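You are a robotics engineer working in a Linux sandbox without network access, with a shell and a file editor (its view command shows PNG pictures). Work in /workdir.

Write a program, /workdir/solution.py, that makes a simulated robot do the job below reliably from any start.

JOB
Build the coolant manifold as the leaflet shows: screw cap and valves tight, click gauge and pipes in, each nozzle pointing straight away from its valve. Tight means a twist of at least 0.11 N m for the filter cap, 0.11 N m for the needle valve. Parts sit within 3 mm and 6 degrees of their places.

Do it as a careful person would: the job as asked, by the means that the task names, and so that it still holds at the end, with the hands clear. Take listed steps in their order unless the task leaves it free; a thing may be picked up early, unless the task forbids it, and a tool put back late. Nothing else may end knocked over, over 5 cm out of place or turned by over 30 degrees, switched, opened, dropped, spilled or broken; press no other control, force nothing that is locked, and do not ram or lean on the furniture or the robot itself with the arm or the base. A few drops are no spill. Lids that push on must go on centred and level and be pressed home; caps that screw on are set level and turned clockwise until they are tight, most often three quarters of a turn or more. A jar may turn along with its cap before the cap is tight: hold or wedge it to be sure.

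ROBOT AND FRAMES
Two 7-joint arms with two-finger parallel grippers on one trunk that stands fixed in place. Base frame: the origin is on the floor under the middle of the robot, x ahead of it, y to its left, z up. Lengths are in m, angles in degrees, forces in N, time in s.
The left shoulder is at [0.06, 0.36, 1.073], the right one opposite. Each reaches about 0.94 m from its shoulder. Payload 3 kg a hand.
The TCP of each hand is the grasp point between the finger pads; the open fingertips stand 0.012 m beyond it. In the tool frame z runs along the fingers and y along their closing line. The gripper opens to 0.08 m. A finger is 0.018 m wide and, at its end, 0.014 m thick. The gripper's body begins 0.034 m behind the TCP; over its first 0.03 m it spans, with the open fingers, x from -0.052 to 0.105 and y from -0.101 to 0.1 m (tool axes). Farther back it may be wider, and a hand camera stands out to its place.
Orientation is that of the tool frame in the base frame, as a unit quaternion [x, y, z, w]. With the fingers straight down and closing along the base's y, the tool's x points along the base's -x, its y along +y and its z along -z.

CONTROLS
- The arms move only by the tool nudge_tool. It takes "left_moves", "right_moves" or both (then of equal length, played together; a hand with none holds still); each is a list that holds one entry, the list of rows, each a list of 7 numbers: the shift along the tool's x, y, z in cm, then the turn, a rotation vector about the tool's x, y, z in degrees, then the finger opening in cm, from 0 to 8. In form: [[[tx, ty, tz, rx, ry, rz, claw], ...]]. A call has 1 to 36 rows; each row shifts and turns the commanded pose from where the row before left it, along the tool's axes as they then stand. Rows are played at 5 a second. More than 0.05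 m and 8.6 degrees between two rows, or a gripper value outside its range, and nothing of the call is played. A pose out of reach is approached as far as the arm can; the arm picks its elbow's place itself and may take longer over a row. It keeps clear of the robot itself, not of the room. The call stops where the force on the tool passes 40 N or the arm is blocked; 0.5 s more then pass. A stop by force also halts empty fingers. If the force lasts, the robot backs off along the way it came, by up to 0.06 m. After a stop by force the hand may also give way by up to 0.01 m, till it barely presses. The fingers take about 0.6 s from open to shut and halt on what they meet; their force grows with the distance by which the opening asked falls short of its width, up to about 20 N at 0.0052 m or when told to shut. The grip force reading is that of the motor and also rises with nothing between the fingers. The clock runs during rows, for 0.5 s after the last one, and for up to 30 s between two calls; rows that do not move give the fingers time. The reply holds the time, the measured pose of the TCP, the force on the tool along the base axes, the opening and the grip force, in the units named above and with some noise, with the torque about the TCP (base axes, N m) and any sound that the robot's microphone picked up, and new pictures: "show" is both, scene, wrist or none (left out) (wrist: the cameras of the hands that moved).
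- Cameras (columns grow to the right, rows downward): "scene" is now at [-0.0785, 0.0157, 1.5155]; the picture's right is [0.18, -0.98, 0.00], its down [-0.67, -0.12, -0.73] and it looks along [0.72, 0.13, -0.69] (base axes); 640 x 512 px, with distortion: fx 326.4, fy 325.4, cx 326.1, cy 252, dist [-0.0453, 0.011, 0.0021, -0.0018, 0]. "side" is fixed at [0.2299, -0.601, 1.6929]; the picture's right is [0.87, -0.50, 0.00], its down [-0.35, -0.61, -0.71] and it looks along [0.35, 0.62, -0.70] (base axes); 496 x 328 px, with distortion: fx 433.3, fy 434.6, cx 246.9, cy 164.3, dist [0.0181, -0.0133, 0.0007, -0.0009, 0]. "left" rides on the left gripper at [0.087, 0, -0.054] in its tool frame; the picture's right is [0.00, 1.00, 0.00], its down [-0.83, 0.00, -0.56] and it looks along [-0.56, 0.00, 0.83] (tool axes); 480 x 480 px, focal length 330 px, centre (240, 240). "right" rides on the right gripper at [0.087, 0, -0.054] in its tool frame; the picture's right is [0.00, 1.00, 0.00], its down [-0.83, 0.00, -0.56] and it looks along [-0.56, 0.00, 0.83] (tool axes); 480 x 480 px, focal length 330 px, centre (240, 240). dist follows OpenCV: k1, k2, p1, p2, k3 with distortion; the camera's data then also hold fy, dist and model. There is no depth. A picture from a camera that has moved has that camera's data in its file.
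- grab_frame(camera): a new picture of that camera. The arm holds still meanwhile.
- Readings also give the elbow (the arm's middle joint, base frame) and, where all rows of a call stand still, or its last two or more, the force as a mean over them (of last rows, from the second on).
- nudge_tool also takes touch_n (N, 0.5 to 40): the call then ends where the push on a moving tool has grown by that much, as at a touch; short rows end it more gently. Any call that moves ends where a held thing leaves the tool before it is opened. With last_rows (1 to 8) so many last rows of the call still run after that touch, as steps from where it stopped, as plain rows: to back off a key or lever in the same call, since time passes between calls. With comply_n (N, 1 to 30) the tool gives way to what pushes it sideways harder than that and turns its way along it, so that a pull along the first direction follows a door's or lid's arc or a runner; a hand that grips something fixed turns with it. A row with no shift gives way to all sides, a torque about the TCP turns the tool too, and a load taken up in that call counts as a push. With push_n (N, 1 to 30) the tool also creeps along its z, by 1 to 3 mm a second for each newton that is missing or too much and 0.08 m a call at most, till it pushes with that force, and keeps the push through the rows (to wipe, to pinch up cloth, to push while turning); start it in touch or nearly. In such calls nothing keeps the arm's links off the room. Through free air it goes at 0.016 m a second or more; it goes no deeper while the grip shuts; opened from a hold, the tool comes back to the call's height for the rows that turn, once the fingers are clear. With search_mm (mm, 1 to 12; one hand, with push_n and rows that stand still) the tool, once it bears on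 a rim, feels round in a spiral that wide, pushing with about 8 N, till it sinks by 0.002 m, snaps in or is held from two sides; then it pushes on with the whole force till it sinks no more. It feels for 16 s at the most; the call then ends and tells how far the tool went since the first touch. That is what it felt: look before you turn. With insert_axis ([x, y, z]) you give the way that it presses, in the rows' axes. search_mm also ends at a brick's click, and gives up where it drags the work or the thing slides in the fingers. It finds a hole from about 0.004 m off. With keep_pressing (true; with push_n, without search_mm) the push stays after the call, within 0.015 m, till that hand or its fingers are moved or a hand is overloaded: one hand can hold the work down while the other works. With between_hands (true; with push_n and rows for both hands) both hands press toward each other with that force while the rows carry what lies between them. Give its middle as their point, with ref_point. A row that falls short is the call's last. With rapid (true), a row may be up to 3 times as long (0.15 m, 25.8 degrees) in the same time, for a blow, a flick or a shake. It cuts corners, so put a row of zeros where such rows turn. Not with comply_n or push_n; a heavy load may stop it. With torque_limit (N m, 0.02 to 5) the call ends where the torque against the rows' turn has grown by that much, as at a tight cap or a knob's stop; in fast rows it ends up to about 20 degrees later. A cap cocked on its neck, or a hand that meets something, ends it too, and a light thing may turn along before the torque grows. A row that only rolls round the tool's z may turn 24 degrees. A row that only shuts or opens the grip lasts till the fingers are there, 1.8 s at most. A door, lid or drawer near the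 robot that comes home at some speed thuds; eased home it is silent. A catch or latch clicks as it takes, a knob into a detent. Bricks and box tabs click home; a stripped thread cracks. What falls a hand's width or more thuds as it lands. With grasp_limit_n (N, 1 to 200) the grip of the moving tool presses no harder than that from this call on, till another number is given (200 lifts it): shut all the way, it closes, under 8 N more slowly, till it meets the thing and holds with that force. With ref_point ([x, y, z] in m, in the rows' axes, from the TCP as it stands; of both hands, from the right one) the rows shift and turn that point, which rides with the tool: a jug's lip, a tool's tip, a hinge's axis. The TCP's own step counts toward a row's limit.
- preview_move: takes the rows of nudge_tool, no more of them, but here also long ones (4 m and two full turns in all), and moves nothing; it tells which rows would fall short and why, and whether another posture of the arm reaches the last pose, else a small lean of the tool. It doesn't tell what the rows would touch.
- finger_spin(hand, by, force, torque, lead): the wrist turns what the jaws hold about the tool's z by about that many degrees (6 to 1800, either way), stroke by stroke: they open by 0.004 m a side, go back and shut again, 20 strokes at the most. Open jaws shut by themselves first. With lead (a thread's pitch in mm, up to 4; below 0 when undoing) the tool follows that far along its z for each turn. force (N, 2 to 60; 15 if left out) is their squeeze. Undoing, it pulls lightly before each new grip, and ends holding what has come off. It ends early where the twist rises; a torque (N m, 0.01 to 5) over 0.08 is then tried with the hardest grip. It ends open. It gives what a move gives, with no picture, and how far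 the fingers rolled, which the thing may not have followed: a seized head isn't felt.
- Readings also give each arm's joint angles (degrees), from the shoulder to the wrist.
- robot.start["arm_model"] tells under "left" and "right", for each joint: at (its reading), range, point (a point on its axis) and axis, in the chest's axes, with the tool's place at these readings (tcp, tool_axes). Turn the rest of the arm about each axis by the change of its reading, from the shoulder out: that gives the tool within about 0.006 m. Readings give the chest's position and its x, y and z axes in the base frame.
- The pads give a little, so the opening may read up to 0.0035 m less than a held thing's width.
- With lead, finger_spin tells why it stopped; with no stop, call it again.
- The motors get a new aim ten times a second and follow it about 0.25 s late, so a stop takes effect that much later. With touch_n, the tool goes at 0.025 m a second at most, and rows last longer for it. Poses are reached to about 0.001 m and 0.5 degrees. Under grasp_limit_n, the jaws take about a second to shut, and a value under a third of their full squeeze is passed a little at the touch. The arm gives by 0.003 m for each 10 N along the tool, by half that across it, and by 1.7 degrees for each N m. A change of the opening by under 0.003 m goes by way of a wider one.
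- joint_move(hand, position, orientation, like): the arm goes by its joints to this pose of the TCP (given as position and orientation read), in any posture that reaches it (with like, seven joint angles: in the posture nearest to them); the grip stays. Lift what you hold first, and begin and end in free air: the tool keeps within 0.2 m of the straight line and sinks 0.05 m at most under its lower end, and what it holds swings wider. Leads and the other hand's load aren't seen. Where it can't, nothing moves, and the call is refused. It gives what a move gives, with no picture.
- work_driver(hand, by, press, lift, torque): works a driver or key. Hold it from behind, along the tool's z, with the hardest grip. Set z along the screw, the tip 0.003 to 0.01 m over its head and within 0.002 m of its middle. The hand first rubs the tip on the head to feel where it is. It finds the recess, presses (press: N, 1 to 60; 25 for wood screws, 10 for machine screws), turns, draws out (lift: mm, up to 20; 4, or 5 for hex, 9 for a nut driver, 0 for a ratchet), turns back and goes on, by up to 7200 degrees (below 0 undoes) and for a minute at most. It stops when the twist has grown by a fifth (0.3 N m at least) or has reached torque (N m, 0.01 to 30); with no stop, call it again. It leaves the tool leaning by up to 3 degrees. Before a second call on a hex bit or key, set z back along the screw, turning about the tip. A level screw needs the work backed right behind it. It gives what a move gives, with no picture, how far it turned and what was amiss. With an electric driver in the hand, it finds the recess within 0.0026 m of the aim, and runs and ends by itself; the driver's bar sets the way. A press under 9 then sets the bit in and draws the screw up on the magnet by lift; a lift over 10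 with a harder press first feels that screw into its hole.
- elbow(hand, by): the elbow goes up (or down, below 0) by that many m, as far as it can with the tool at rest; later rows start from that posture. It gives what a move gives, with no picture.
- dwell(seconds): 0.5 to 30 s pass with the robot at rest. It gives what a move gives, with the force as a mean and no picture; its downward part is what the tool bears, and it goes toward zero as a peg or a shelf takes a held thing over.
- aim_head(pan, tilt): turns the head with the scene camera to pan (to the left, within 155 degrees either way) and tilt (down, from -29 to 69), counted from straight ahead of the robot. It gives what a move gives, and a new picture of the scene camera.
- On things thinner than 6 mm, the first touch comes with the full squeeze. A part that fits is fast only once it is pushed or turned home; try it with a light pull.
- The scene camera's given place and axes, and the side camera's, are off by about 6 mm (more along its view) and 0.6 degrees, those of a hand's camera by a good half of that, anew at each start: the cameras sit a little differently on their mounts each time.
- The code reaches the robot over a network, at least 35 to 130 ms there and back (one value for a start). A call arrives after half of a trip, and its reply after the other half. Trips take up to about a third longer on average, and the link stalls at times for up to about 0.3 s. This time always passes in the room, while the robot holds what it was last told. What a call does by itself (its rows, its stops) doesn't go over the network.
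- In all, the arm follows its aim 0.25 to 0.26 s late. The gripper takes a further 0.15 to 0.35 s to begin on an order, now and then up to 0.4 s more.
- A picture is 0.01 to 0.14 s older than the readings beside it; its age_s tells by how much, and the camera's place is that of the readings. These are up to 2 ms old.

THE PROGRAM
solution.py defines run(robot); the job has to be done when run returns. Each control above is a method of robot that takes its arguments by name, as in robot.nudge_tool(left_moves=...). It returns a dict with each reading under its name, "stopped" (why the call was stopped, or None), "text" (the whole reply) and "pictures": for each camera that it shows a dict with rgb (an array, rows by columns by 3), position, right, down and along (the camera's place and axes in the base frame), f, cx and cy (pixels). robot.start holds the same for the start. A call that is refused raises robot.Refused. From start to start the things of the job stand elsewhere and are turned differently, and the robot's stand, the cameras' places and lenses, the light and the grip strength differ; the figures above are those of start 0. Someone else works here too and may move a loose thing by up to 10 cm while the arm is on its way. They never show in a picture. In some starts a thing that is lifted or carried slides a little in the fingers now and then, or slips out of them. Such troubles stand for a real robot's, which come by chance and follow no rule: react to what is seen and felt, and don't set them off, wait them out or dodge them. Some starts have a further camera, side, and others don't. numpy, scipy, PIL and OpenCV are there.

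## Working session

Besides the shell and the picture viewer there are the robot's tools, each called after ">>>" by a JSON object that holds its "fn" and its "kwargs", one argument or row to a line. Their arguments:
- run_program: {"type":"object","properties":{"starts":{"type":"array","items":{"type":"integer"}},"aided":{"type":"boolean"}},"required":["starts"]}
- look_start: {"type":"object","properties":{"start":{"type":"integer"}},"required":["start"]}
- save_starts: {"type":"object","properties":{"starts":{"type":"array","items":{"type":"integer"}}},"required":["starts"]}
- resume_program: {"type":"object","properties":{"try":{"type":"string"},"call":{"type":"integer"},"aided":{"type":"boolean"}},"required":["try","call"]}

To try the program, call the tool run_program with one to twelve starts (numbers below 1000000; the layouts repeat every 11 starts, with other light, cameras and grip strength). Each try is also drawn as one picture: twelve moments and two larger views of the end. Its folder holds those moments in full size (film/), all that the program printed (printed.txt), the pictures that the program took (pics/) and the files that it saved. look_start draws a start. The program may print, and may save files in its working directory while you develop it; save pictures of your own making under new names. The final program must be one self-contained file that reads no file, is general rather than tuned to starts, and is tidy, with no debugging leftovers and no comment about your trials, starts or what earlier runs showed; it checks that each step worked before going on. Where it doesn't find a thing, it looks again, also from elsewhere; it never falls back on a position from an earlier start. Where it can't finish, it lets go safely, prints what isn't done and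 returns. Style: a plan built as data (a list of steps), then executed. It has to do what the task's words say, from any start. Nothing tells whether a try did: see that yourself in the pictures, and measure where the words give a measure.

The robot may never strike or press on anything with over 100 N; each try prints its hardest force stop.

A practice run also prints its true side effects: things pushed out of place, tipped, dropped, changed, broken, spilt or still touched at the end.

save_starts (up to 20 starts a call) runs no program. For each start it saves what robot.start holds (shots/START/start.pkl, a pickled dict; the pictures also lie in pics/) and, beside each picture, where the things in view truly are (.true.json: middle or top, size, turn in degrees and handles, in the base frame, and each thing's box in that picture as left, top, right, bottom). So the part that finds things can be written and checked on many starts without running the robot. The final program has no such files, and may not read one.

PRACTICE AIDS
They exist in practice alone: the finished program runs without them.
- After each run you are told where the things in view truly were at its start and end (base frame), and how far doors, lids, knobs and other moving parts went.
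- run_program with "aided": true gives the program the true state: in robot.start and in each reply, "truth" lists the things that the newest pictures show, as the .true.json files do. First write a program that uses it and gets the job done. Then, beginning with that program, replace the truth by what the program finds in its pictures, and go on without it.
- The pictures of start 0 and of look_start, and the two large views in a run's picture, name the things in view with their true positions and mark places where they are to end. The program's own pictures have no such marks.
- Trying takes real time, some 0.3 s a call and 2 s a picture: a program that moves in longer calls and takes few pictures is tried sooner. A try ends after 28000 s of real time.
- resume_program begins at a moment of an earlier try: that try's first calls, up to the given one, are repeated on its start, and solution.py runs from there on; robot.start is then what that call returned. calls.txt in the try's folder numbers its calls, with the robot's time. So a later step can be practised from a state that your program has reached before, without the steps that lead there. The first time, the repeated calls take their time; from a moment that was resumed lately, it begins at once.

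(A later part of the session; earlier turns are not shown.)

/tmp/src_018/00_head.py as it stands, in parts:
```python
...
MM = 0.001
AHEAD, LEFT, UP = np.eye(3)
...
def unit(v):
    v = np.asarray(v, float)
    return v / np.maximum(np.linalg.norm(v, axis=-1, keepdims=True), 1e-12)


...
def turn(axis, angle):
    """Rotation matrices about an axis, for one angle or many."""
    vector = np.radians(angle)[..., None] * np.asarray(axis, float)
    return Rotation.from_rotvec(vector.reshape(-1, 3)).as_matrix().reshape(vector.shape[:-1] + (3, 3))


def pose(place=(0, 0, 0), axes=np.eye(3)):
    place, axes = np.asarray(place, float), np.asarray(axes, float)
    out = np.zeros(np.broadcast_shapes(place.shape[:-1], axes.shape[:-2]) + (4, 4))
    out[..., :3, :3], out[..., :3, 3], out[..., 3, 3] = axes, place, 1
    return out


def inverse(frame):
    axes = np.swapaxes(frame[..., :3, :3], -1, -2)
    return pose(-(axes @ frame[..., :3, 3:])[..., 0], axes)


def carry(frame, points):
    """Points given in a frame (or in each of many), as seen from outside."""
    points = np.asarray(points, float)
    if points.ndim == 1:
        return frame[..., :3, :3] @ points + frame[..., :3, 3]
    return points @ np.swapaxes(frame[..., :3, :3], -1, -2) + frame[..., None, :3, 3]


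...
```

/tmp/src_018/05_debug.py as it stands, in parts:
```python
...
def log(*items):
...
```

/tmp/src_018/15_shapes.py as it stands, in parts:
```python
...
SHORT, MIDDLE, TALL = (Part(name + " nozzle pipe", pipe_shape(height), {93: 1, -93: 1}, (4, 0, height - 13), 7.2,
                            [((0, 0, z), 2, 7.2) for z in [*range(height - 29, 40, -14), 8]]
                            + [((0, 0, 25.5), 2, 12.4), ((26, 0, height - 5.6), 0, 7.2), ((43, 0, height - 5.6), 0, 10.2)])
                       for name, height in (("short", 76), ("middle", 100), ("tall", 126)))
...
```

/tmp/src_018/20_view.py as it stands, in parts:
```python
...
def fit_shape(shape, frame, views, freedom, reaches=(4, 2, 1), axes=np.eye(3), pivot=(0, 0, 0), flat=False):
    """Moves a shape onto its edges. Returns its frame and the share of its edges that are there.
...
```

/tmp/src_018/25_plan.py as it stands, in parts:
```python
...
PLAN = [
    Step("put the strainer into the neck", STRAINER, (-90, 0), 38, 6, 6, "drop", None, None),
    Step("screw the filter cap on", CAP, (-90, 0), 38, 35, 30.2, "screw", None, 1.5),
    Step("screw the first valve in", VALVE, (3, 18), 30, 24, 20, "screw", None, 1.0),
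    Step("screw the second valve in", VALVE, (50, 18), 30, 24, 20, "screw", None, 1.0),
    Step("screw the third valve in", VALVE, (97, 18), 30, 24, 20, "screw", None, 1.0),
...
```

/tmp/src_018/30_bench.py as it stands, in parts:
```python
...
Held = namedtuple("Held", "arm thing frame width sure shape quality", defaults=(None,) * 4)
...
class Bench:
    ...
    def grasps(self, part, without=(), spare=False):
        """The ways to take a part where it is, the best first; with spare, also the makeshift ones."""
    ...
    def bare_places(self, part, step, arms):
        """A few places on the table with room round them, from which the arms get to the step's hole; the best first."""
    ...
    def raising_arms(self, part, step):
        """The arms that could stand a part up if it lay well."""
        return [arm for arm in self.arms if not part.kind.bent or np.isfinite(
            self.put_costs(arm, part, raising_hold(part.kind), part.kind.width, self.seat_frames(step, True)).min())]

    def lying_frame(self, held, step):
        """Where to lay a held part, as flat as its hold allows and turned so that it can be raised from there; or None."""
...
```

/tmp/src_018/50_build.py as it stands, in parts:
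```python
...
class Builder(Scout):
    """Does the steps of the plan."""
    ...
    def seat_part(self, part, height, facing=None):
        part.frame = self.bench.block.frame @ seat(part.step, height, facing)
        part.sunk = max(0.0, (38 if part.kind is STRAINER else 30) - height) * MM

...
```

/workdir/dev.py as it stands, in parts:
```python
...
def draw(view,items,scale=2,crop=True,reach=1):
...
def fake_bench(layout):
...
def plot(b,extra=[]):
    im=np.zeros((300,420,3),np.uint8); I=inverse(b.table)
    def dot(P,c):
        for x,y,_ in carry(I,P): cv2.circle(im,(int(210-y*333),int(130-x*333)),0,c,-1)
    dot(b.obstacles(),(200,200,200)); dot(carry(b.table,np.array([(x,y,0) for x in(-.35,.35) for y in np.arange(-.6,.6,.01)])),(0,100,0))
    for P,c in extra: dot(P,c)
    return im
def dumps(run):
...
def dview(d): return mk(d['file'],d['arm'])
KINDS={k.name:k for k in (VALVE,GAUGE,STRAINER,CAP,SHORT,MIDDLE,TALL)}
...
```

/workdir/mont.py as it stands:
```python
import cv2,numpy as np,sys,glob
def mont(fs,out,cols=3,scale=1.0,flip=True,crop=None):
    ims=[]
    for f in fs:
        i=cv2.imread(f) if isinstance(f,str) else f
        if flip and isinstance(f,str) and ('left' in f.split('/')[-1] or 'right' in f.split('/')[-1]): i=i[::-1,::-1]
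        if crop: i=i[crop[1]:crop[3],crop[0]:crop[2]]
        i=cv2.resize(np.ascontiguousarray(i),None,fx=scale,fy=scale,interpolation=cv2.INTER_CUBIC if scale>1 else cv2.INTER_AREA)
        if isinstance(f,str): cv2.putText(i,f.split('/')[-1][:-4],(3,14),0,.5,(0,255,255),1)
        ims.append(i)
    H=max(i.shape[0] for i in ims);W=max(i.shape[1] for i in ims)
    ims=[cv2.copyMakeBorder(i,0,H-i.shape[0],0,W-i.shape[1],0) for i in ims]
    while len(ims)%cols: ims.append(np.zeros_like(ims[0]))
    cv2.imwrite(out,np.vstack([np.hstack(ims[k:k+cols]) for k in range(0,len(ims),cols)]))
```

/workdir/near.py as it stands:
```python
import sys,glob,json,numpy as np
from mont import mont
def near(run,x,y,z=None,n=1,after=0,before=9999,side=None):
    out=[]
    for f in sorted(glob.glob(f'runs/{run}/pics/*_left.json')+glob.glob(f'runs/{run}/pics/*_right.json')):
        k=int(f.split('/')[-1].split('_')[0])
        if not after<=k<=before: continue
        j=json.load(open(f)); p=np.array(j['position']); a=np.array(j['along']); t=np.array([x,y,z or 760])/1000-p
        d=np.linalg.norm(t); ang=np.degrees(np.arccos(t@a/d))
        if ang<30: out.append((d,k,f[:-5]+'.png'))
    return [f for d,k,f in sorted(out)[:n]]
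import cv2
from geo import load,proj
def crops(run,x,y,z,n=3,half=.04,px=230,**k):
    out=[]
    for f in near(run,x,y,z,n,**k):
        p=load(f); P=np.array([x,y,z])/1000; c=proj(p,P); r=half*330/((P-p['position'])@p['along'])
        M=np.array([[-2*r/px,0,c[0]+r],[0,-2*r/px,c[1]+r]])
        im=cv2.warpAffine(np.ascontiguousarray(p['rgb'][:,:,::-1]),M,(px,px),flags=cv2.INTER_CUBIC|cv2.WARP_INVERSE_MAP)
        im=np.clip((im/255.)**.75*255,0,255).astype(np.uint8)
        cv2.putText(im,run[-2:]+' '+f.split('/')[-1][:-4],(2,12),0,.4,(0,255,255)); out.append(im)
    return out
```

```bash
cd /workdir; cat > lg2.sh <<'E'
# lg2.sh RUN_START from n : n condensed lines from a pattern on
grep -v " go joints\|go swing\|elbow\|ELBOW\| block 0\.\| feel None\| go [lr]\|calibrate\| noblock" runs/$1/log.txt | sed -n "/$2/,\$p" | head -${3:-30} | sed 's/; the commanded pose.*//; s/stopped in row/row/; s/needle //; s/ nozzle pipe//; s/pressure //; s/\.[0-9] / /g; s/the //g; s/row [0-9]* ([lr][a-z]*//' | cut -c1-${4:-110}
E
sh lg2.sh 018_start54 "DROPPED tall" 16; echo; sh lg2.sh 018_start55 "DROPPED short" 12; echo;  sh lg2.sh 018_start55 "DROPPED middle" 62
```

```text
2267 DROPPED tall 12 21 [696 71 762 y3 t0.3]
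2267 SETBACK practice drop
2304 tall 0.038 [754 -90 745 y134 t0.1] None
2311 tall 0.612 [710 55 749 y144 t92.9] None
2335 tall 0.757 [711 55 749 y145 t92.9] [710 55 749 y144 t92.9]
2339 tall 0.773 [711 54 749 y145 t92.7] [711 55 749 y145 t92.9]
2339 grasp 4.69 left 34 False 0.0072
2348 closed 0.794 0.0064 43 [-0.2, -0.4, -0.0] 6.48e-05
2369 held 0.786 0.794 [0.0, 0.1, -0.1] 0
2381 held 0.815 0.794 [-0.0, 0.1, -0.1] 0
2393 held 0.782 0.794 [0.0, 0.1, -0.1] 0
2395 foot 0.787 [0.0, 0.2, 0.0]
2404 hop (0, 0) 21 [0.0, -0.7] [-0.0, -0.2]
2406 in 17 
2417 check 0 [610 97 751 y-41 t0.0] [610 97 751 y-41 t0.0]
2453 tall 0 [764 -195 746 y97 t0.0] None

1364 DROPPED short 9 29 [723 -88 779 y17 t0.2]
1364 SETBACK practice drop
1400 short 0.108 [806 -163 746 y142 t0.1] None
1400 middle 0.765 [820 -215 746 y25 t0.4] [821 -214 746 y25 t0.2]
1400 tall 0.783 [800 -107 746 y8 t0.4] [800 -107 746 y11 t0.1]
1409 short 0.562 [743 -134 749 y-4 t93.0] None
1483 short 0.114 [806 -162 745 y143 t0.0] None
1483 middle 0.782 [821 -215 746 y26 t0.4] [820 -215 746 y25 t0.4]
1483 tall 0.786 [800 -107 745 y8 t0.4] [800 -107 746 y8 t0.4]
1495 short 0.56 [743 -135 749 y-4 t93.0] None
1495 SETBACK there was no way to take short
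1561 short 0.111 [806 -163 746 y142 t0.1] None

2039 DROPPED middle 15 33 [706 -68 772 y13 t0.6]
2039 SETBACK practice drop
2074 middle 0 [819 -215 746 y-171 t0.0] None
2074 tall 0.785 [800 -107 745 y8 t0.6] [800 -107 746 y8 t0.6]
2141 middle 0.0674 [803 -163 746 y94 t0.4] None
2141 tall 0.745 [800 -107 746 y7 t0.4] [800 -107 745 y8 t0.6]
2149 middle 0.527 [713 -85 752 y-53 t97.1] None
2170 middle 0.541 [713 -83 752 y-54 t97.1] [713 -85 752 y-53 t97.1]
2174 middle 0.622 [713 -84 749 y-55 t94.0] [713 -83 752 y-54 t97.1]
2174 grasp 8.74 right 3.07 False 0.0072
2182 closed 0.726 0.0069 31 [-0.1, 0.3, -0.0] 0.137
2191 set down [611 -323 754 y-86 t96.4]
2205 held 0.584 0.726 [0.0, 0.0, -2.8] 0
2211 feel  [-0.5, -0.3, 0.3]
2243 middle 0.0576 [811 -157 746 y177 t0.3] None
2243 tall 0.767 [800 -107 746 y8 t0.4] [800 -107 746 y7 t0.4]
2247 middle 0.612 [612 -327 750 y-88 t93.0] None
2255 middle 0.667 [612 -326 750 y-89 t93.0] [612 -327 750 y-88 t93.0]
2260 middle 0.67 [612 -327 749 y-88 t93.1] [612 -326 750 y-89 t93.0]
2260 grasp 3.13 right 35 False 0.0072
2273 closed 0.671 0.0068 31 [-0.0, 0.7, -0.0] 0.000109
2294 held 0.641 0.671 [0.0, -0.1, -0.0] 1.48e-06
2306 held 0.631 0.671 [-0.0, -0.1, 0.5] 1.21e-06
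2317 held 0.623 0.671 [-0.0, -0.1, -0.4] 1.21e-06
2317 foot 0.63 [1.7, -0.4, 0.0]
2326 feel  [0.0, 0.8, 0.7]
2326 hop (0, 0) 30 [-2.0, -0.2] [-1.7, 0.4]
2335 hop (1.6, 0) 22 [0.1, -0.2] [-0.1, 0.4]
2337 in 17 
2348 check 0 [609 177 751 y31 t0.0] [609 177 751 y31 t0.0]
2386 middle 0.0482 [809 -165 746 y167 t0.2] None
2386 tall 0.753 [800 -107 746 y8 t0.3] [800 -107 746 y8 t0.4]
2456 middle 0.079 [801 -159 746 y90 t0.2] None
2456 tall 0.772 [801 -106 746 y7 t0.6] [800 -107 746 y8 t0.3]
2538 middle 0.0708 [801 -159 746 y90 t0.2] None
2538 tall 0.77 [800 -106 746 y7 t0.6] [801 -106 746 y7 t0.6]
2607 middle 0.0351 [813 -159 746 y115 t0.0] None
2607 tall 0.754 [801 -106 746 y7 t0.2] [800 -106 746 y7 t0.6]
2620 middle 0.426 [795 -103 773 y7 t4.3] None
2633 middle 0.43 [797 -102 773 y7 t4.3] [795 -103 773 y7 t4.3]
2639 middle 0.358 [797 -103 773 y7 t4.3] [797 -102 773 y7 t4.3]
2676 middle 0.0465 [809 -166 745 y167 t0.0] None
2676 tall 0.778 [800 -107 746 y8 t0.6] [801 -106 746 y7 t0.2]
2741 middle 0.0714 [802 -166 745 y93 t0.3] None
2741 tall 0.783 [800 -106 746 y7 t0.6] [800 -107 746 y8 t0.6]
2827 middle 0.0821 [803 -167 745 y93 t0.3] None
2827 tall 0.762 [800 -106 746 y7 t0.4] [800 -106 746 y7 t0.6]
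2891 middle 0.0422 [814 -162 746 y118 t0.0] None
2891 tall 0.745 [801 -106 746 y7 t0.1] [800 -106 746 y7 t0.4]
2906 middle 0.434 [796 -104 773 y7 t3.0] None
2915 middle 0.491 [799 -103 773 y7 t3.0] [796 -104 773 y7 t3.0]
2919 middle 0.451 [799 -103 773 y7 t3.0] [799 -103 773 y7 t3.0]
2919 grasp 0.807 right 10 True 0.0072
2928 closed 0.487 0.0074 30 [-0.5, 0.1, -0.0] 0.118
2943 held 0.352 0.487 [48.6, -0.3, 7.6] 27.9
2943 foot 0 [0.0, 0.0, 0.0]
2948 feel  [0.5, -0.3, 1.4]
2950 SETBACK hand met something on its way to hole
2961 held 0.374 0.487 [-0.0, -0.5, 4.0] 0
2971 held 0.343 0.487 [0.0, -0.1, 3.0] 0
2972 foot 0.221 [1.0, -2.4, 0.0]
2989 feel  [-0.3, 0.3, 1.0]
```

```bash
cd /workdir && sh lg2.sh 018_start56 "DROPPED middle" 14; echo; sh lg2.sh 018_start57 "DROPPED short" 150 | grep -v "middle 0.[678].*746\|tall 0.[678].*746\| feel \|short 0.[01]\|middle 0.[01]" | awk '$2=="hop"{n++; if(n>2) next} $2!="hop"{n=0} {print}' | head -64
```

```text
1922 DROPPED middle 10 27 [777 -6 772 y-7 t0.4]
1922 SETBACK practice drop
1952 middle 0.0627 [856 -131 745 y119 t0.0] None
1952 tall 0.617 [895 -27 745 y-19 t0.4] [894 -27 746 y-20 t0.4]
1962 middle 0.536 [786 -26 742 y-83 t68.4] None
1979 middle 0.673 [786 -26 742 y-83 t68.4] [786 -26 742 y-83 t68.4]
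1984 middle 0.702 [786 -26 742 y-84 t68.0] [786 -26 742 y-83 t68.4]
1984 grasp 6.04 right 10 False 0.0072
1990 closed 0.703 0.0068 28 [1.0, 0.0, 0.0] 0.0014
1993 SETBACK there is no place to put middle
2007 held 0.71 0.703 [0.0, -0.0, -0.6] 0
2010 SETBACK there is no place to put middle
2018 held 0.672 0.703 [0.0, -0.0, -0.9] 0
2020 SETBACK there is no place to put middle

1314 DROPPED short 15 20 [673 -9 812 y9 t1.6]
1314 SETBACK practice drop
1357 short 0.607 [714 -61 749 y17 t93.0] None
1377 short 0.62 [715 -61 749 y18 t93.0] [714 -61 749 y17 t93.0]
1386 short 0.59 [714 -61 751 y18 t95.8] [715 -61 749 y18 t93.0]
1386 grasp 6.61 right 15 False 0.0072
1395 closed 0.559 0.0066 27 [4.1, -1.6, -0.0] 2.91
1400 set down [783 -292 750 y101 t92.9]
1424 held 0.618 0.559 [0.0, -0.1, -0.6] 8.54e-07
1471 short 0.599 [781 -292 749 y100 t93.0] None
1480 short 0.609 [781 -291 749 y101 t93.0] [781 -292 749 y100 t93.0]
1485 short 0.651 [781 -291 750 y101 t95.6] [781 -291 749 y101 t93.0]
1485 grasp 3.44 right 29 False 0.0072
1491 closed 0.33 0.0067 26 [0.7, -0.0, -0.0] 8.35e-05
1496 SETBACK right arm stopped:  hand): held thing left tool
1532 tall 0.736 [791 -15 745 y30 t0.9] [791 -15 745 y30 t0.9]
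1541 short 0.617 [734 -229 749 y109 t93.0] None
1554 short 0.622 [734 -228 749 y110 t93.0] [734 -229 749 y109 t93.0]
1559 short 0.635 [734 -228 750 y110 t95.6] [734 -228 749 y110 t93.0]
1559 grasp 3.51 right 29 False 0.0072
1565 closed 0.284 0.0069 26 [0.6, -0.4, -0.0] 0.000195
1578 held 0.352 0.284 [0.1, 0.1, -0.0] 0
1579 foot 0.215 [0.3, 0.0, 0.0]
1586 hop (0, 0) 29 [-0.4, 0.3] [0.0, 0.0]
1598 hop (1.6, 0) 29 [1.2, -0.7] [1.6, 0.0]
1691 in 30 
1692 SETBACK short doesn't go into its hole
1705 held 0.534 0.284 [-0.0, 0.5, -5.0] 0
1717 held 0.561 0.284 [0.1, -0.0, 0.6] 8.54e-07
1718 foot 0.229 [6.3, 0.0, 0.0]
1726 hop (0, 0) 26 [0.2, 0.3] [0.0, 0.0]
1728 in 26 
1730 SETBACK short doesn't go into its hole
1744 held 0.539 0.284 [-0.0, -0.0, -0.2] 0
1755 held 0.565 0.284 [0.0, -0.0, 1.1] 8.54e-07
1756 foot 0.228 [6.4, 0.1, 0.0]
1766 hop (0, 0) 26 [-1.0, 0.1] [0.0, 0.0]
1768 in 26 
1771 SETBACK short doesn't go into its hole
1783 held 0.52 0.284 [-0.0, 0.1, -0.7] 0
1793 held 0.552 0.284 [-0.1, -0.0, 1.9] 0
1794 foot 0.21 [6.9, -0.1, -0.0]
1806 hop (0, 0) 28 [0.1, 0.1] [0.0, 0.0]
1818 hop (1.6, 0) 27 [2.3, -0.5] [1.6, 0.0]
1952 in 28 
1954 SETBACK short doesn't go into its hole
1964 held 0.37 0.284 [-0.0, 0.6, -6.2] 0
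1969 set down [781 -303 752 y89 t94.2]
1982 held 0.322 0.284 [-0.0, 0.0, -3.6] 1.21e-06
2022 short 0.627 [781 -303 749 y92 t93.0] None
2031 short 0.651 [782 -302 749 y92 t93.0] [781 -303 749 y92 t93.0]
2035 short 0.693 [782 -302 751 y92 t96.2] [782 -302 749 y92 t93.0]
2035 grasp 3.43 right 30 False 0.0072
2042 closed 0.33 0.0068 27 [1.0, 0.2, -0.0] 0.000427
2061 held 0.549 0.33 [-0.1, -0.1, 4.6] 0
2061 foot 0.224 [-0.0, -0.5, -0.0]
2076 hop (0, 0) 21 [-0.8, 0.1] [0.0, 0.0]
2078 in 17 
2087 check 0 [653 110 751 y-106 t0.0] [653 110 751 y-106 t0.0]
2131 short 0.617 [727 197 749 y-2 t93.0] None
2148 short 0.561 [727 198 749 y-4 t93.0] [727 197 749 y-2 t93.0]
2154 short 0.639 [727 197 750 y-2 t95.8] [727 198 749 y-4 t93.0]
2154 grasp 4.53 left 29 False 0.0072
2165 closed 0.615 0.0069 26 [0.3, 0.1, -0.0] 0.000195
```

```bash
cd /workdir && cat > t8.py <<'E'
from near import *
import glob
fs=[]
for run,pat in (('018_start54','610 97'),):
    D=[d for d in __import__('dev').dumps('runs/'+run) if d['kind'].startswith('tall')]
    for d in D: print(d['tag'],d['file'].split('/')[-1],end='; ')
    k=[i for i,d in enumerate(D) if d['tag']=='check'][0]
    fs=[D[k-1]['file'],D[k]['file']]
mont(fs,'/tmp/a.png',2)
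E
python t8.py
```

```text
closed 752_right.png; closed 785_left.png; held 791_left.png; held 793_left.png; held 795_left.png; check 803_left.png; 
```

View /tmp/a.png

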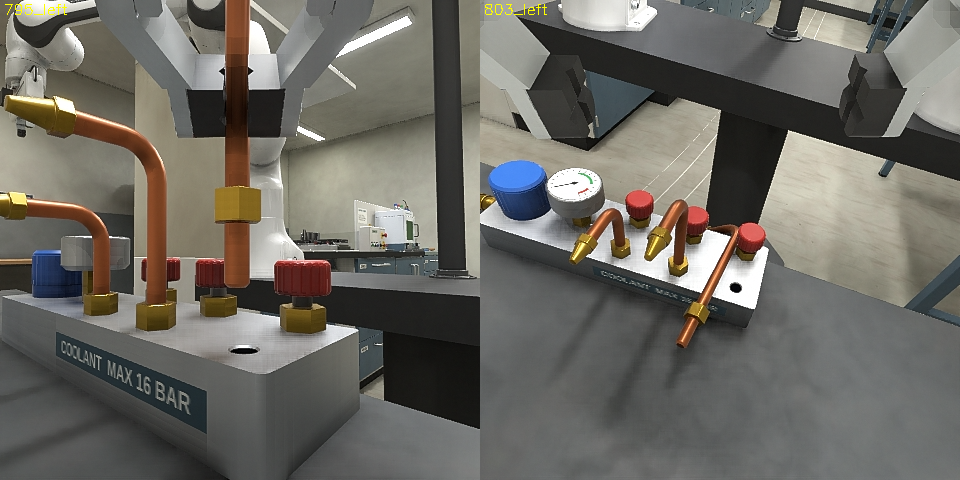

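```bash
cd /workdir && cat > t8.py <<'E'
from dev import *
D=[d for d in dumps('runs/018_start57') if d['kind'].startswith('short')]
print([(i,d['tag'][0],d['file'].split('/')[-1][:-4]) for i,d in enumerate(D)][:16])
ims=[]
for i in (1,4,5,6,7,9):
    d=D[i]; v=dview(d); ims.append(cv2.resize(draw(v,[(SHORT.shape,d['tool']@d['frame'])],2,crop=False),(400,400),interpolation=cv2.INTER_AREA))
mont(ims,'/tmp/a.png',3,flip=False)
E
python t8.py
```

```text
[(0, 'c', '328_right'), (1, 'c', '357_right'), (2, 'h', '363_right'), (3, 'c', '388_right'), (4, 'c', '416_right'), (5, 'h', '420_right'), (6, 'h', '506_right'), (7, 'h', '509_right'), (8, 'h', '519_right'), (9, 'h', '521_right'), (10, 'h', '532_right'), (11, 'h', '534_right'), (12, 'h', '647_right'), (13, 'h', '649_right'), (14, 'c', '674_right'), (15, 'h', '680_right')]
```

View /tmp/a.png

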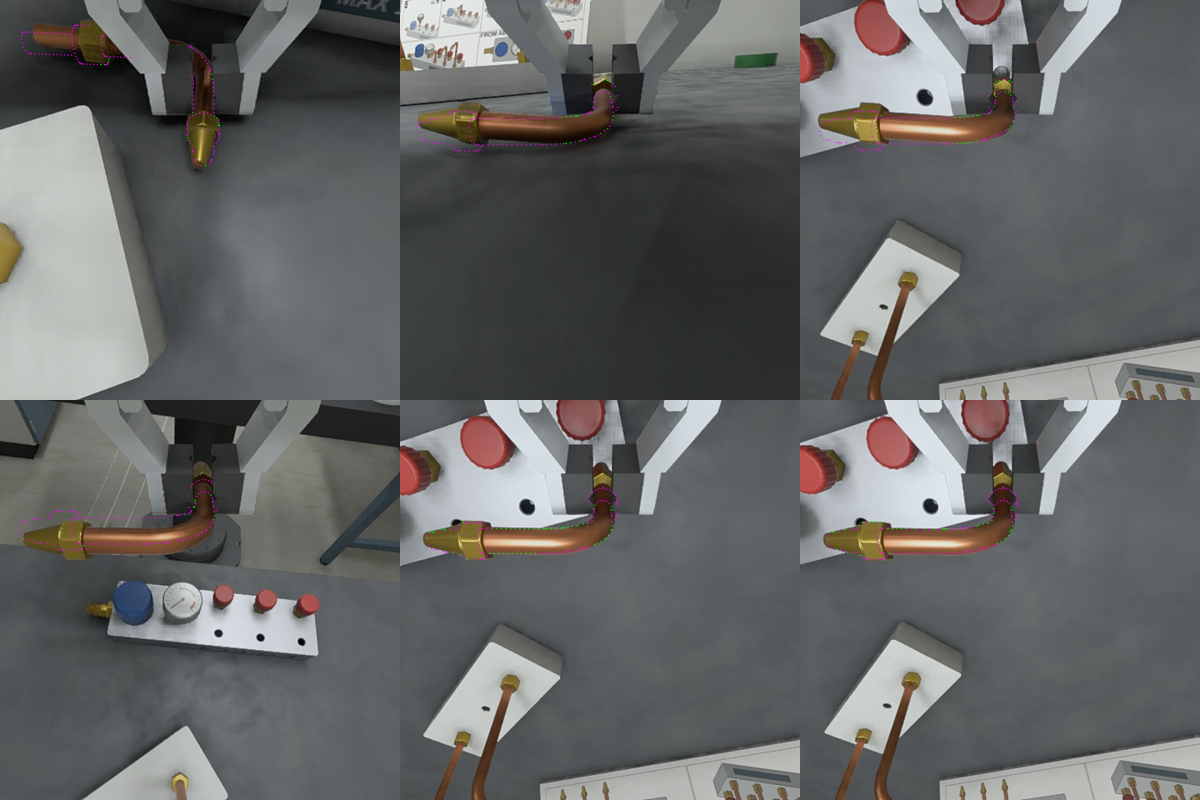

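```bash
cd /workdir && cat > t8.py <<'E'
from dev import *
def refit(shape,view,start,pivot,line):
    y=view.tool[:3,1]; a=unit(start[:3,:3]@line); a=unit(a-y*(a@y)); axes=np.column_stack([np.cross(y,a),y,a])
    centre=carry(start,pivot); fits=[]
    for tip,slide in itertools.product((0,-8,8),(0,-4,4)):
        spin=turn(y,tip); F=pose(centre-spin@centre+slide*MM*a,spin)@start
        fits.append(fit_shape(shape,F,[view],[1.5,.3,3,.3,5,5],(3,2,1,.7),axes,pivot))
    return sorted(fits,key=lambda f:-f[1])
ims=[]
for run in ('018_start57','018_start55','018_start58','018_start53'):
  last=None
  for i,d in enumerate(dumps('runs/'+run)):
    k=KINDS[d['kind']]
    if not k.bent or d['tag']=='check' or abs(d['frame'][1,0])<.6: continue
    v=dview(d); F=d['tool']@d['frame']; t=time.time(); pv=UP*inverse(d['frame'])[2,3]
    f=refit(k.shape,v,F,pv,UP); q0=fit_shape(k.shape,F,[v],[.01,0,0,0,0,0],(1,))[1]
    def ch(G):
        R=Rotation.from_matrix((inverse(F)@G)[:3,:3]).as_rotvec(degrees=True); return '%s/%s'%((inverse(F)@G)[:3,3].__mul__(1000).round(1),R.round().astype(int))
    print(run[-2:],i,d['tag'][0],k.name[0],'q0 %.2f'%q0,*['%.2f %s'%(q,ch(G)) for G,q in f[:1]+f[3:4]])
    if run[-2:]=='57' and len(ims)<6: ims.append(cv2.resize(draw(v,[(k.shape,f[0][0])],2,crop=False)[:480,:720],(480,320),interpolation=cv2.INTER_AREA))
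mont(ims,'/tmp/a.png',3,flip=False)
E
OMP_NUM_THREADS=1 python t8.py | head -50
```

```text
57 22 c s q0 0.24 0.62 [-0.2  0.2 -4.5]/[-2  0 -4] 0.58 [-0.1  0.1 -2.2]/[-2  0 -4]
57 23 c s q0 0.19 0.65 [-0.4 -0.7 -3.8]/[-2  0 -4] 0.52 [-0.1  1.1 -0.4]/[ 0  0 -5]
57 24 h s q0 0.25 0.69 [ 0.5 -0.7 -1.4]/[-2  0 -5] 0.68 [ 0.6 -0.5 -1.6]/[-2  0 -5]
57 25 h s q0 0.07 0.62 [-0.2 -8.7 -0.6]/[-11   0  -1] 0.60 [-0.1 -8.3  0.7]/[-10   0  -2]
57 26 h s q0 0.43 0.66 [ -0.5 -10.1   0.9]/[-9  0 -2] 0.64 [ -0.6 -10.5   0.4]/[-10   0  -2]
57 27 h s q0 0.39 0.65 [-0.1 -5.5  2. ]/[-5  0 -1] 0.62 [-0.  -5.2  0.3]/[-5  0 -1]
57 28 h s q0 0.36 0.66 [ -0.4 -10.4   0.9]/[-9  0 -2] 0.62 [-0.1 -5.2  1.6]/[-4  0 -1]
57 29 h s q0 0.22 0.64 [-0.2 -5.3  2.1]/[-5  0 -1] 0.63 [-0.1 -4.7  2. ]/[-4  0 -1]
57 30 h s q0 0.18 0.67 [ -0.5 -10.8   0.9]/[-10   0  -2] 0.60 [-0.1 -5.3  1.4]/[-5  0 -1]
57 31 h s q0 0.06 0.65 [ 0.2 -9.3  0.3]/[-10   0   2] 0.55 [-0.1 -6.2  0.7]/[-8  0  2]
57 32 h s q0 0.07 0.71 [ 0.2 -9.1 -2.5]/[-11   0   2] 0.60 [ 0.  -4.9 -0.9]/[-7  0  3]
57 33 c s q0 0.23 0.65 [-0.5  0.9 -3.7]/[-1  0 -3] 0.55 [-0.8 -5.8 -4. ]/[-7  0 -3]
57 34 h s q0 0.06 0.68 [-0.2  0.6 -0.6]/[-1  0  0] 0.68 [-0.2  0.6 -0.6]/[-1  0  0]
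57 36 c s q0 0.58 0.75 [ 0.3 -4.5  3.3]/[-1  0 -1] 0.73 [ 0.3 -2.7  2.6]/[1 0 2]
57 37 h s q0 0.53 0.75 [ 0.3 -4.4  2.9]/[ 0  0 -1] 0.73 [ 0.2 -3.4  2.5]/[1 0 0]
57 38 c s q0 0.68 0.75 [-0.3  0.6 -0.4]/[0 0 1] 0.74 [-0.3  0.5 -0.4]/[0 0 0]
57 39 h s q0 0.66 0.72 [ 0.3 -0.5 -0.1]/[0 0 1] 0.71 [ 0.3 -0.6 -0.1]/[-1  0  1]
57 49 c m q0 0.28 0.60 [0.4 1.2 0. ]/[2 0 2] 0.51 [-1.   7.   0.1]/[7 1 0]
57 50 c m q0 0.27 0.62 [ 1.1 -0.4 -0.1]/[2 0 2] 0.57 [ 2.1 -3.7  0.5]/[-1 -1  6]
57 51 c m q0 0.15 0.65 [0.4 1.8 0.6]/[3 1 0] 0.57 [ 1.9 -3.2  1.8]/[-1 -1  6]
57 52 h m q0 0.34 0.67 [ 0.3  1.8 -1.1]/[4 0 0] 0.58 [-0.9  6.8 -0.3]/[ 6  1 -1]
57 53 c m q0 0.37 0.69 [-0.8 -1.5 -1.3]/[-3  0 -1] 0.64 [-0.9  1.3 -0.1]/[1 0 2]
57 54 h m q0 0.53 0.68 [-0.2 -2.  -1.4]/[-3  0  1] 0.65 [-0.2 -2.4 -1.5]/[-4  0 -2]
57 55 h m q0 0.52 0.69 [ 0.  -4.3 -3.1]/[-5  0  1] 0.63 [-0.1 -1.3 -1.9]/[0 0 3]
57 56 h m q0 0.49 0.68 [ 0.1 -4.8 -3.3]/[-4  0  3] 0.63 [ 0.  -1.9 -2.2]/[0 0 4]
57 59 c t q0 0.23 0.65 [ 0.2 -0.3 -0.2]/[ 0 -1  2] 0.49 [ 0.8 10.1 -1.9]/[ 7 -1  1]
57 60 h t q0 0.31 0.63 [ 1.1 -1.4 -1.3]/[ 0 -1  2] 0.46 [ 0.4  7.7 -2.4]/[ 6 -1  0]
55 24 c m q0 0.67 0.78 [-0.7  0.3  0.9]/[ 0  0 -2] 0.74 [-0.8  0.9  1.6]/[1 1 1]
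55 25 h m q0 0.55 0.78 [-1.   1.4  2.9]/[-1 -1  3] 0.76 [-1.3  1.9  4. ]/[-1  0  5]
55 26 c m q0 0.39 0.72 [-0.8  1.5  0.1]/[2 0 1] 0.72 [-0.7 -1.4 -0.2]/[0 0 0]
55 27 h m q0 0.62 0.68 [ 0.3  3.9 -0.4]/[ 3  0 -1] 0.65 [ 0.2  1.7 -0.5]/[ 1  0 -1]
55 28 h m q0 0.60 0.73 [ 0.3  3.7 -0.1]/[4 0 2] 0.73 [ 0.3  3.6 -0.1]/[4 0 2]
55 29 h m q0 0.59 0.68 [ 0.5  3.9 -0.4]/[ 3  0 -1] 0.67 [ 0.5  4.  -0.4]/[ 3  0 -1]
58 25 c s q0 0.39 0.55 [ 0.9 -1.3  3.7]/[-1 -1  2] 0.54 [ 0.9 -1.8  4.3]/[-1 -1  2]
58 26 h s q0 0.47 0.58 [ 0.5 -1.9  2.9]/[-1 -1  2] 0.54 [ 0.4 -0.5  1.2]/[ 0 -1  3]
58 27 c s q0 0.20 0.61 [-0.5 -0.9 -4.1]/[1 0 5] 0.47 [-0.1 -3.7 -4.4]/[-3  0  2]
58 28 h s q0 0.18 0.67 [-0.3 -1.  -1.4]/[1 0 5] 0.62 [ 0.1 -1.   0.8]/[0 0 5]
58 36 c m q0 0.22 0.54 [2.3 4.2 1.5]/[ 3 -1 -5] 0.52 [2.1 3.3 1.4]/[ 2 -1 -5]
58 37 c m q0 0.16 0.57 [2.1 3.3 1.8]/[ 2 -1 -6] 0.55 [1.2 1.1 0.5]/[ 0  0 -1]
58 38 h m q0 0.35 0.65 [ 1.8  2.2 -1.6]/[-1  0 -3] 0.62 [ 0.7  0.1 -2.1]/[-3  0 -1]
58 39 c m q0 0.39 0.72 [-0.6  2.3 -0.5]/[ 2  0 -2] 0.69 [-0.6  1.2 -0.4]/[ 1  0 -1]
58 40 h m q0 0.62 0.67 [ 0.   2.6 -0.2]/[2 0 0] 0.66 [ 0.   2.  -0.2]/[2 0 0]
53 31 c m q0 0.19 0.50 [-0.7  3.  -4.1]/[5 0 3] 0.49 [-0.2  1.2 -2.1]/[2 0 3]
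53 32 h m q0 0.27 0.69 [-0.7  0.8 -1.9]/[3 0 3] 0.65 [-0.   1.2 -1. ]/[ 3 -1  5]
53 33 c m q0 0.20 0.64 [-0.6 -0.4 -4.4]/[1 0 3] 0.50 [ 0.3 -4.5 -1.2]/[-2  0  4]
53 34 h m q0 0.26 0.71 [ 0.  -0.1 -2.2]/[1 0 4] 0.63 [-0.1  0.8 -5.3]/[2 0 4]
53 36 c m q0 0.33 0.77 [-1.1 -0.9  2.4]/[ 2 -1  0] 0.73 [-1.2 -1.5  3.6]/[ 3 -1  0]
53 37 h m q0 0.59 0.79 [-0.6 -1.1  1.4]/[ 2 -1 -1] 0.76 [-0.7 -2.3  2.9]/[ 1 -1  2]
53 38 c m q0 0.55 0.71 [-0.1  3.3  0. ]/[ 1  0 -1] 0.70 [-0.1  2.  -0.1]/[ 0  0 -1]
53 39 c m q0 0.73 0.79 [-0.5 -4.5 -0.3]/[-4  0 -3] 0.78 [-0.3  1.7 -0.2]/[1 0 1]
```

View /tmp/a.png

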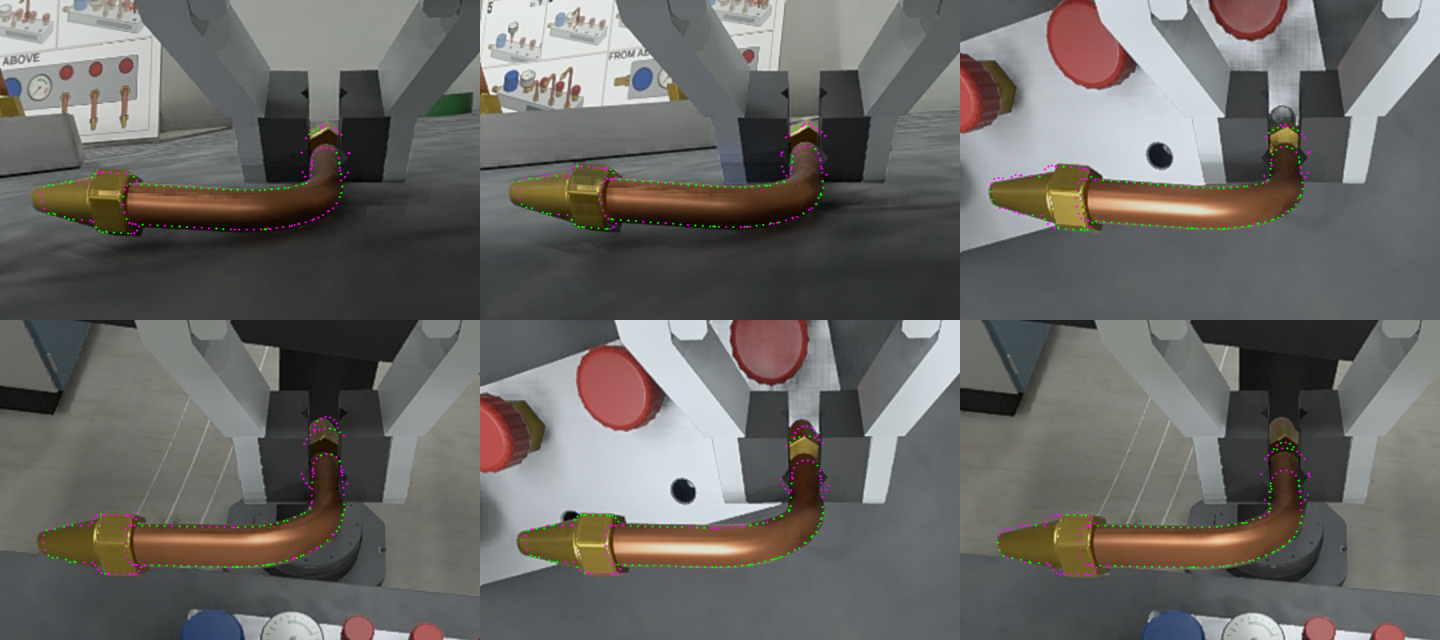

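```bash
cd /workdir && cat >> dev.py <<'E'
def rebuild(layout,block,done,holder=None):
    """bench with the first `done` steps mounted; block=(x,y,yaw) in mm"""
    b=fake_bench(layout); b.unknown=.045; B=Builder.__new__(Builder); B.bench=b; B.tries=0
    b.block.frame=pose([block[0]*MM,block[1]*MM,.74],turn(UP,block[2]))
    for q in b.parts[6:]: q.sunk=.02
    for q,st in list(zip(b.parts,PLAN))[:done]: q.step=st; B.seat_part(q,st.home)
    return B,b
def lying(kind,x,y,z,yaw,t,side):
    r=[r for r,_ in kind.rests][side]; return pose([x*MM,y*MM,0],turn(UP,yaw))@r
E
grep " block 0" runs/018_start56/log.txt | tail -1; grep " block 0" runs/018_start55/log.txt | awk '$1>1400 && $1<2000' | cut -c1-60 | uniq -f3 | tail -3; grep "carry" runs/018_start55/log.txt | cut -c1-120; cat > t8.py <<'E'
from dev import *
sol.log=lambda *a:None
d=[d for d in dumps('runs/018_start56') if d['kind'].startswith('middle') and d['tag']=='closed'][-1]
B,b=rebuild(1,(630,79,76),7); p=b.parts[7]; p.sunk=0; p.frame=d['tool']@d['frame']; arm=b.arms[1]
print(d['frame'].round(2)); held=Held(arm,p,d['frame'],.0068,False); s=PLAN[7]
print(b.raising_arms(p,s),[x.round(2) for x in b.bare_places(p,s,b.arms)],b.lying_frame(held,s))
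B,b=rebuild(0,(593,79,91),6); p=b.parts[6]; p.sunk=0
ims=[]
for side in (0,1):
    p.frame=lying(SHORT,743,-134,749,-4,93,side); print(carry(p.frame,SHORT.box.mean(0)).round(3),len(b.grasps(p,spare=True)),b.raising_arms(p,PLAN[6]))
    ims.append(plot(b,[(carry(p.frame,SHORT.points),(0,0,255))]))
from near import near
mont([cv2.resize(i[100:270,120:380],None,fx=2,fy=2) for i in ims[1:]]+near('018_start55',773,-99,750,2,after=330,before=420),'/tmp/a.png',3)
E
OMP_NUM_THREADS=1 python t8.py
```

```text
2186 block 0.644 [630.7 77.1 740.0 y76.4 t0.0] [630.1 77.3 740.0 y77.0 t0.0]
1895 block 0.758 [593.6 78.9 740.0 y91.1 t0.0] [593.2 79.0 7
1933 block 0.804 [592.8 78.9 740.0 y91.1 t0.0] [593.6 78.9 7
1977 block 0.749 [593.6 78.5 740.0 y91.0 t0.0] [592.8 78.9 7
 183 carry 13.8 [599.1 73.2 759.0 y89.0 t168.0] [798.8 49.7 759.0 y-175.2 t168.0] 9
[[-0.02 -0.2  -0.98  0.01]
 [-0.99  0.13 -0.    0.  ]
 [ 0.12  0.97 -0.2   0.01]
 [ 0.    0.    0.    1.  ]]
[<sol.Arm object at 0x7fb1c3cf86e0>, <sol.Arm object at 0x7fb1c3cbc550>] [array([0.79, 0.22, 0.74]), array([0.64, 0.64, 0.74]), array([0.73, 0.64, 0.74]), array([0.76, 0.13, 0.74]), array([0.82, 0.4 , 0.74]), array([0.79, 0.58, 0.74])] None
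[ 0.764 -0.173  0.747] 9 [<sol.Arm object at 0x7fb1c3cbca50>, <sol.Arm object at 0x7fb1c479b230>]
[ 0.769 -0.098  0.747] 0 [<sol.Arm object at 0x7fb1c3cbca50>, <sol.Arm object at 0x7fb1c479b230>]
```

View /tmp/a.png

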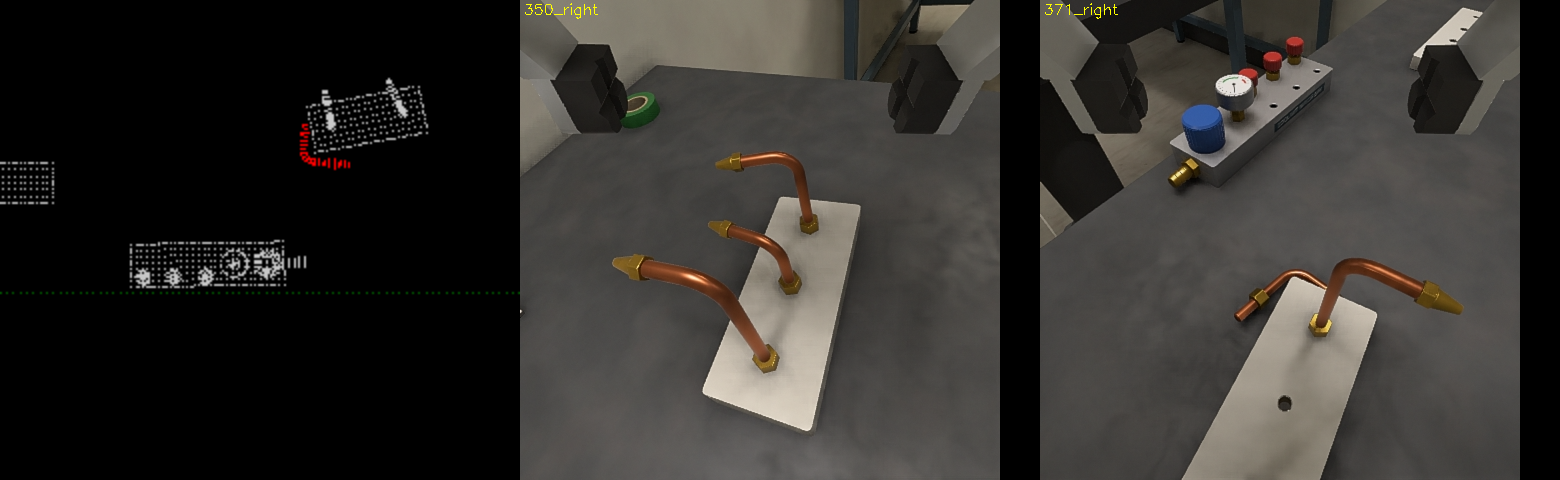

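```bash
cd /workdir && sh lg2.sh 018_start54 "2453 tall" 22 | grep -v "tall 0\(\.0[0-9]*\)\? .*74[56] "; sh lg2.sh 018_start61 "DROPPED tall" 50 | grep -v "tall 0\(\.[01][0-9]*\)\? .*74[56] " | head -24;  cat > t8.py <<'E'
from near import *
ims=crops('018_start54',606,62,775,4,half=.07,px=300,after=803)+crops('018_start61',721,153,774,4,half=.08,px=300,after=800)
mont(ims,'/tmp/a.png',4)
E
python t8.py
```

```text
2711 SETBACK tall is not to be found
2758 REFUSED it found no way there; nothing moved
2811 tall 0.517 [670 76 771 y-79 t87.1] None
2830 tall 0.338 [670 76 771 y-79 t87.1] [670 76 771 y-79 t87.1]
2952 tall 0.538 [670 76 772 y-91 t88.9] None
2970 tall 0.477 [670 76 772 y-91 t88.9] [670 76 772 y-91 t88.9]
2974 tall 0.496 [670 75 774 y-93 t89.8] [670 76 772 y-91 t88.9]
2974 grasp 5.11 right 57 False 0.0102
2981 SETBACK fingers closed to 0 mm instead of 10.2
3006 tall 0.598 [670 75 774 y-93 t89.8] [670 75 774 y-93 t89.8]
3011 tall 0.461 [671 75 773 y-91 t88.8] [670 75 774 y-93 t89.8]
3011 grasp 5.34 left 29 False 0.0102
3015 SETBACK fingers closed to 0 mm instead of 10.2
3040 tall 0.454 [669 76 773 y-91 t88.8] [671 75 773 y-91 t88.8]
3045 tall 0.455 [669 76 773 y-92 t89.2] [669 76 773 y-91 t88.8]
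2420 DROPPED tall 18 22 [751 212 781 y2 t0.2]
2420 SETBACK practice drop
2477 tall 0.62 [784 216 749 y-57 t92.9] None
2497 tall 0.636 [784 215 749 y-57 t92.9] [784 216 749 y-57 t92.9]
2508 tall 0.729 [783 215 750 y-57 t93.1] [784 215 749 y-57 t92.9]
2508 grasp 6.33 left 10 False 0.0072
2517 closed 0.714 0.0068 36 [0.0, 0.4, 0.0] 0.00267
2524 set down [742 700 749 y120 t89.8]
2548 held 0.782 0.714 [0.0, 0.0, -0.8] 0
2556 feel  [0.3, 0.4, 0.0]
2597 tall 0.55 [741 700 749 y119 t92.9] None
2609 tall 0.673 [741 699 749 y119 t92.9] [741 700 749 y119 t92.9]
2616 tall 0.746 [741 699 749 y119 t92.7] [741 699 749 y119 t92.9]
2616 grasp 4.09 left 34 False 0.0072
2626 closed 0.81 0.0071 35 [0.2, 0.2, -0.0] 9.49e-05
2648 held 0.737 0.81 [0.0, -0.2, -0.0] 0
2662 held 0.782 0.81 [0.0, -0.1, -0.2] 1.21e-06
2674 held 0.725 0.81 [0.0, -0.2, 0.2] 0
2675 foot 0.742 [-1.0, -0.4, -0.0]
2683 feel  [-0.9, -0.1, 0.8]
2683 hop (0, 0) 30 [0.2, -0.3] [1.0, 0.5]
2699 hop (1.6, 0) 22 [3.0, -0.1] [2.6, 0.5]
2701 in 17 
2713 check 0.0172 [710 214 752 y155 t0.0] [710 214 751 y152 t0.0]
```

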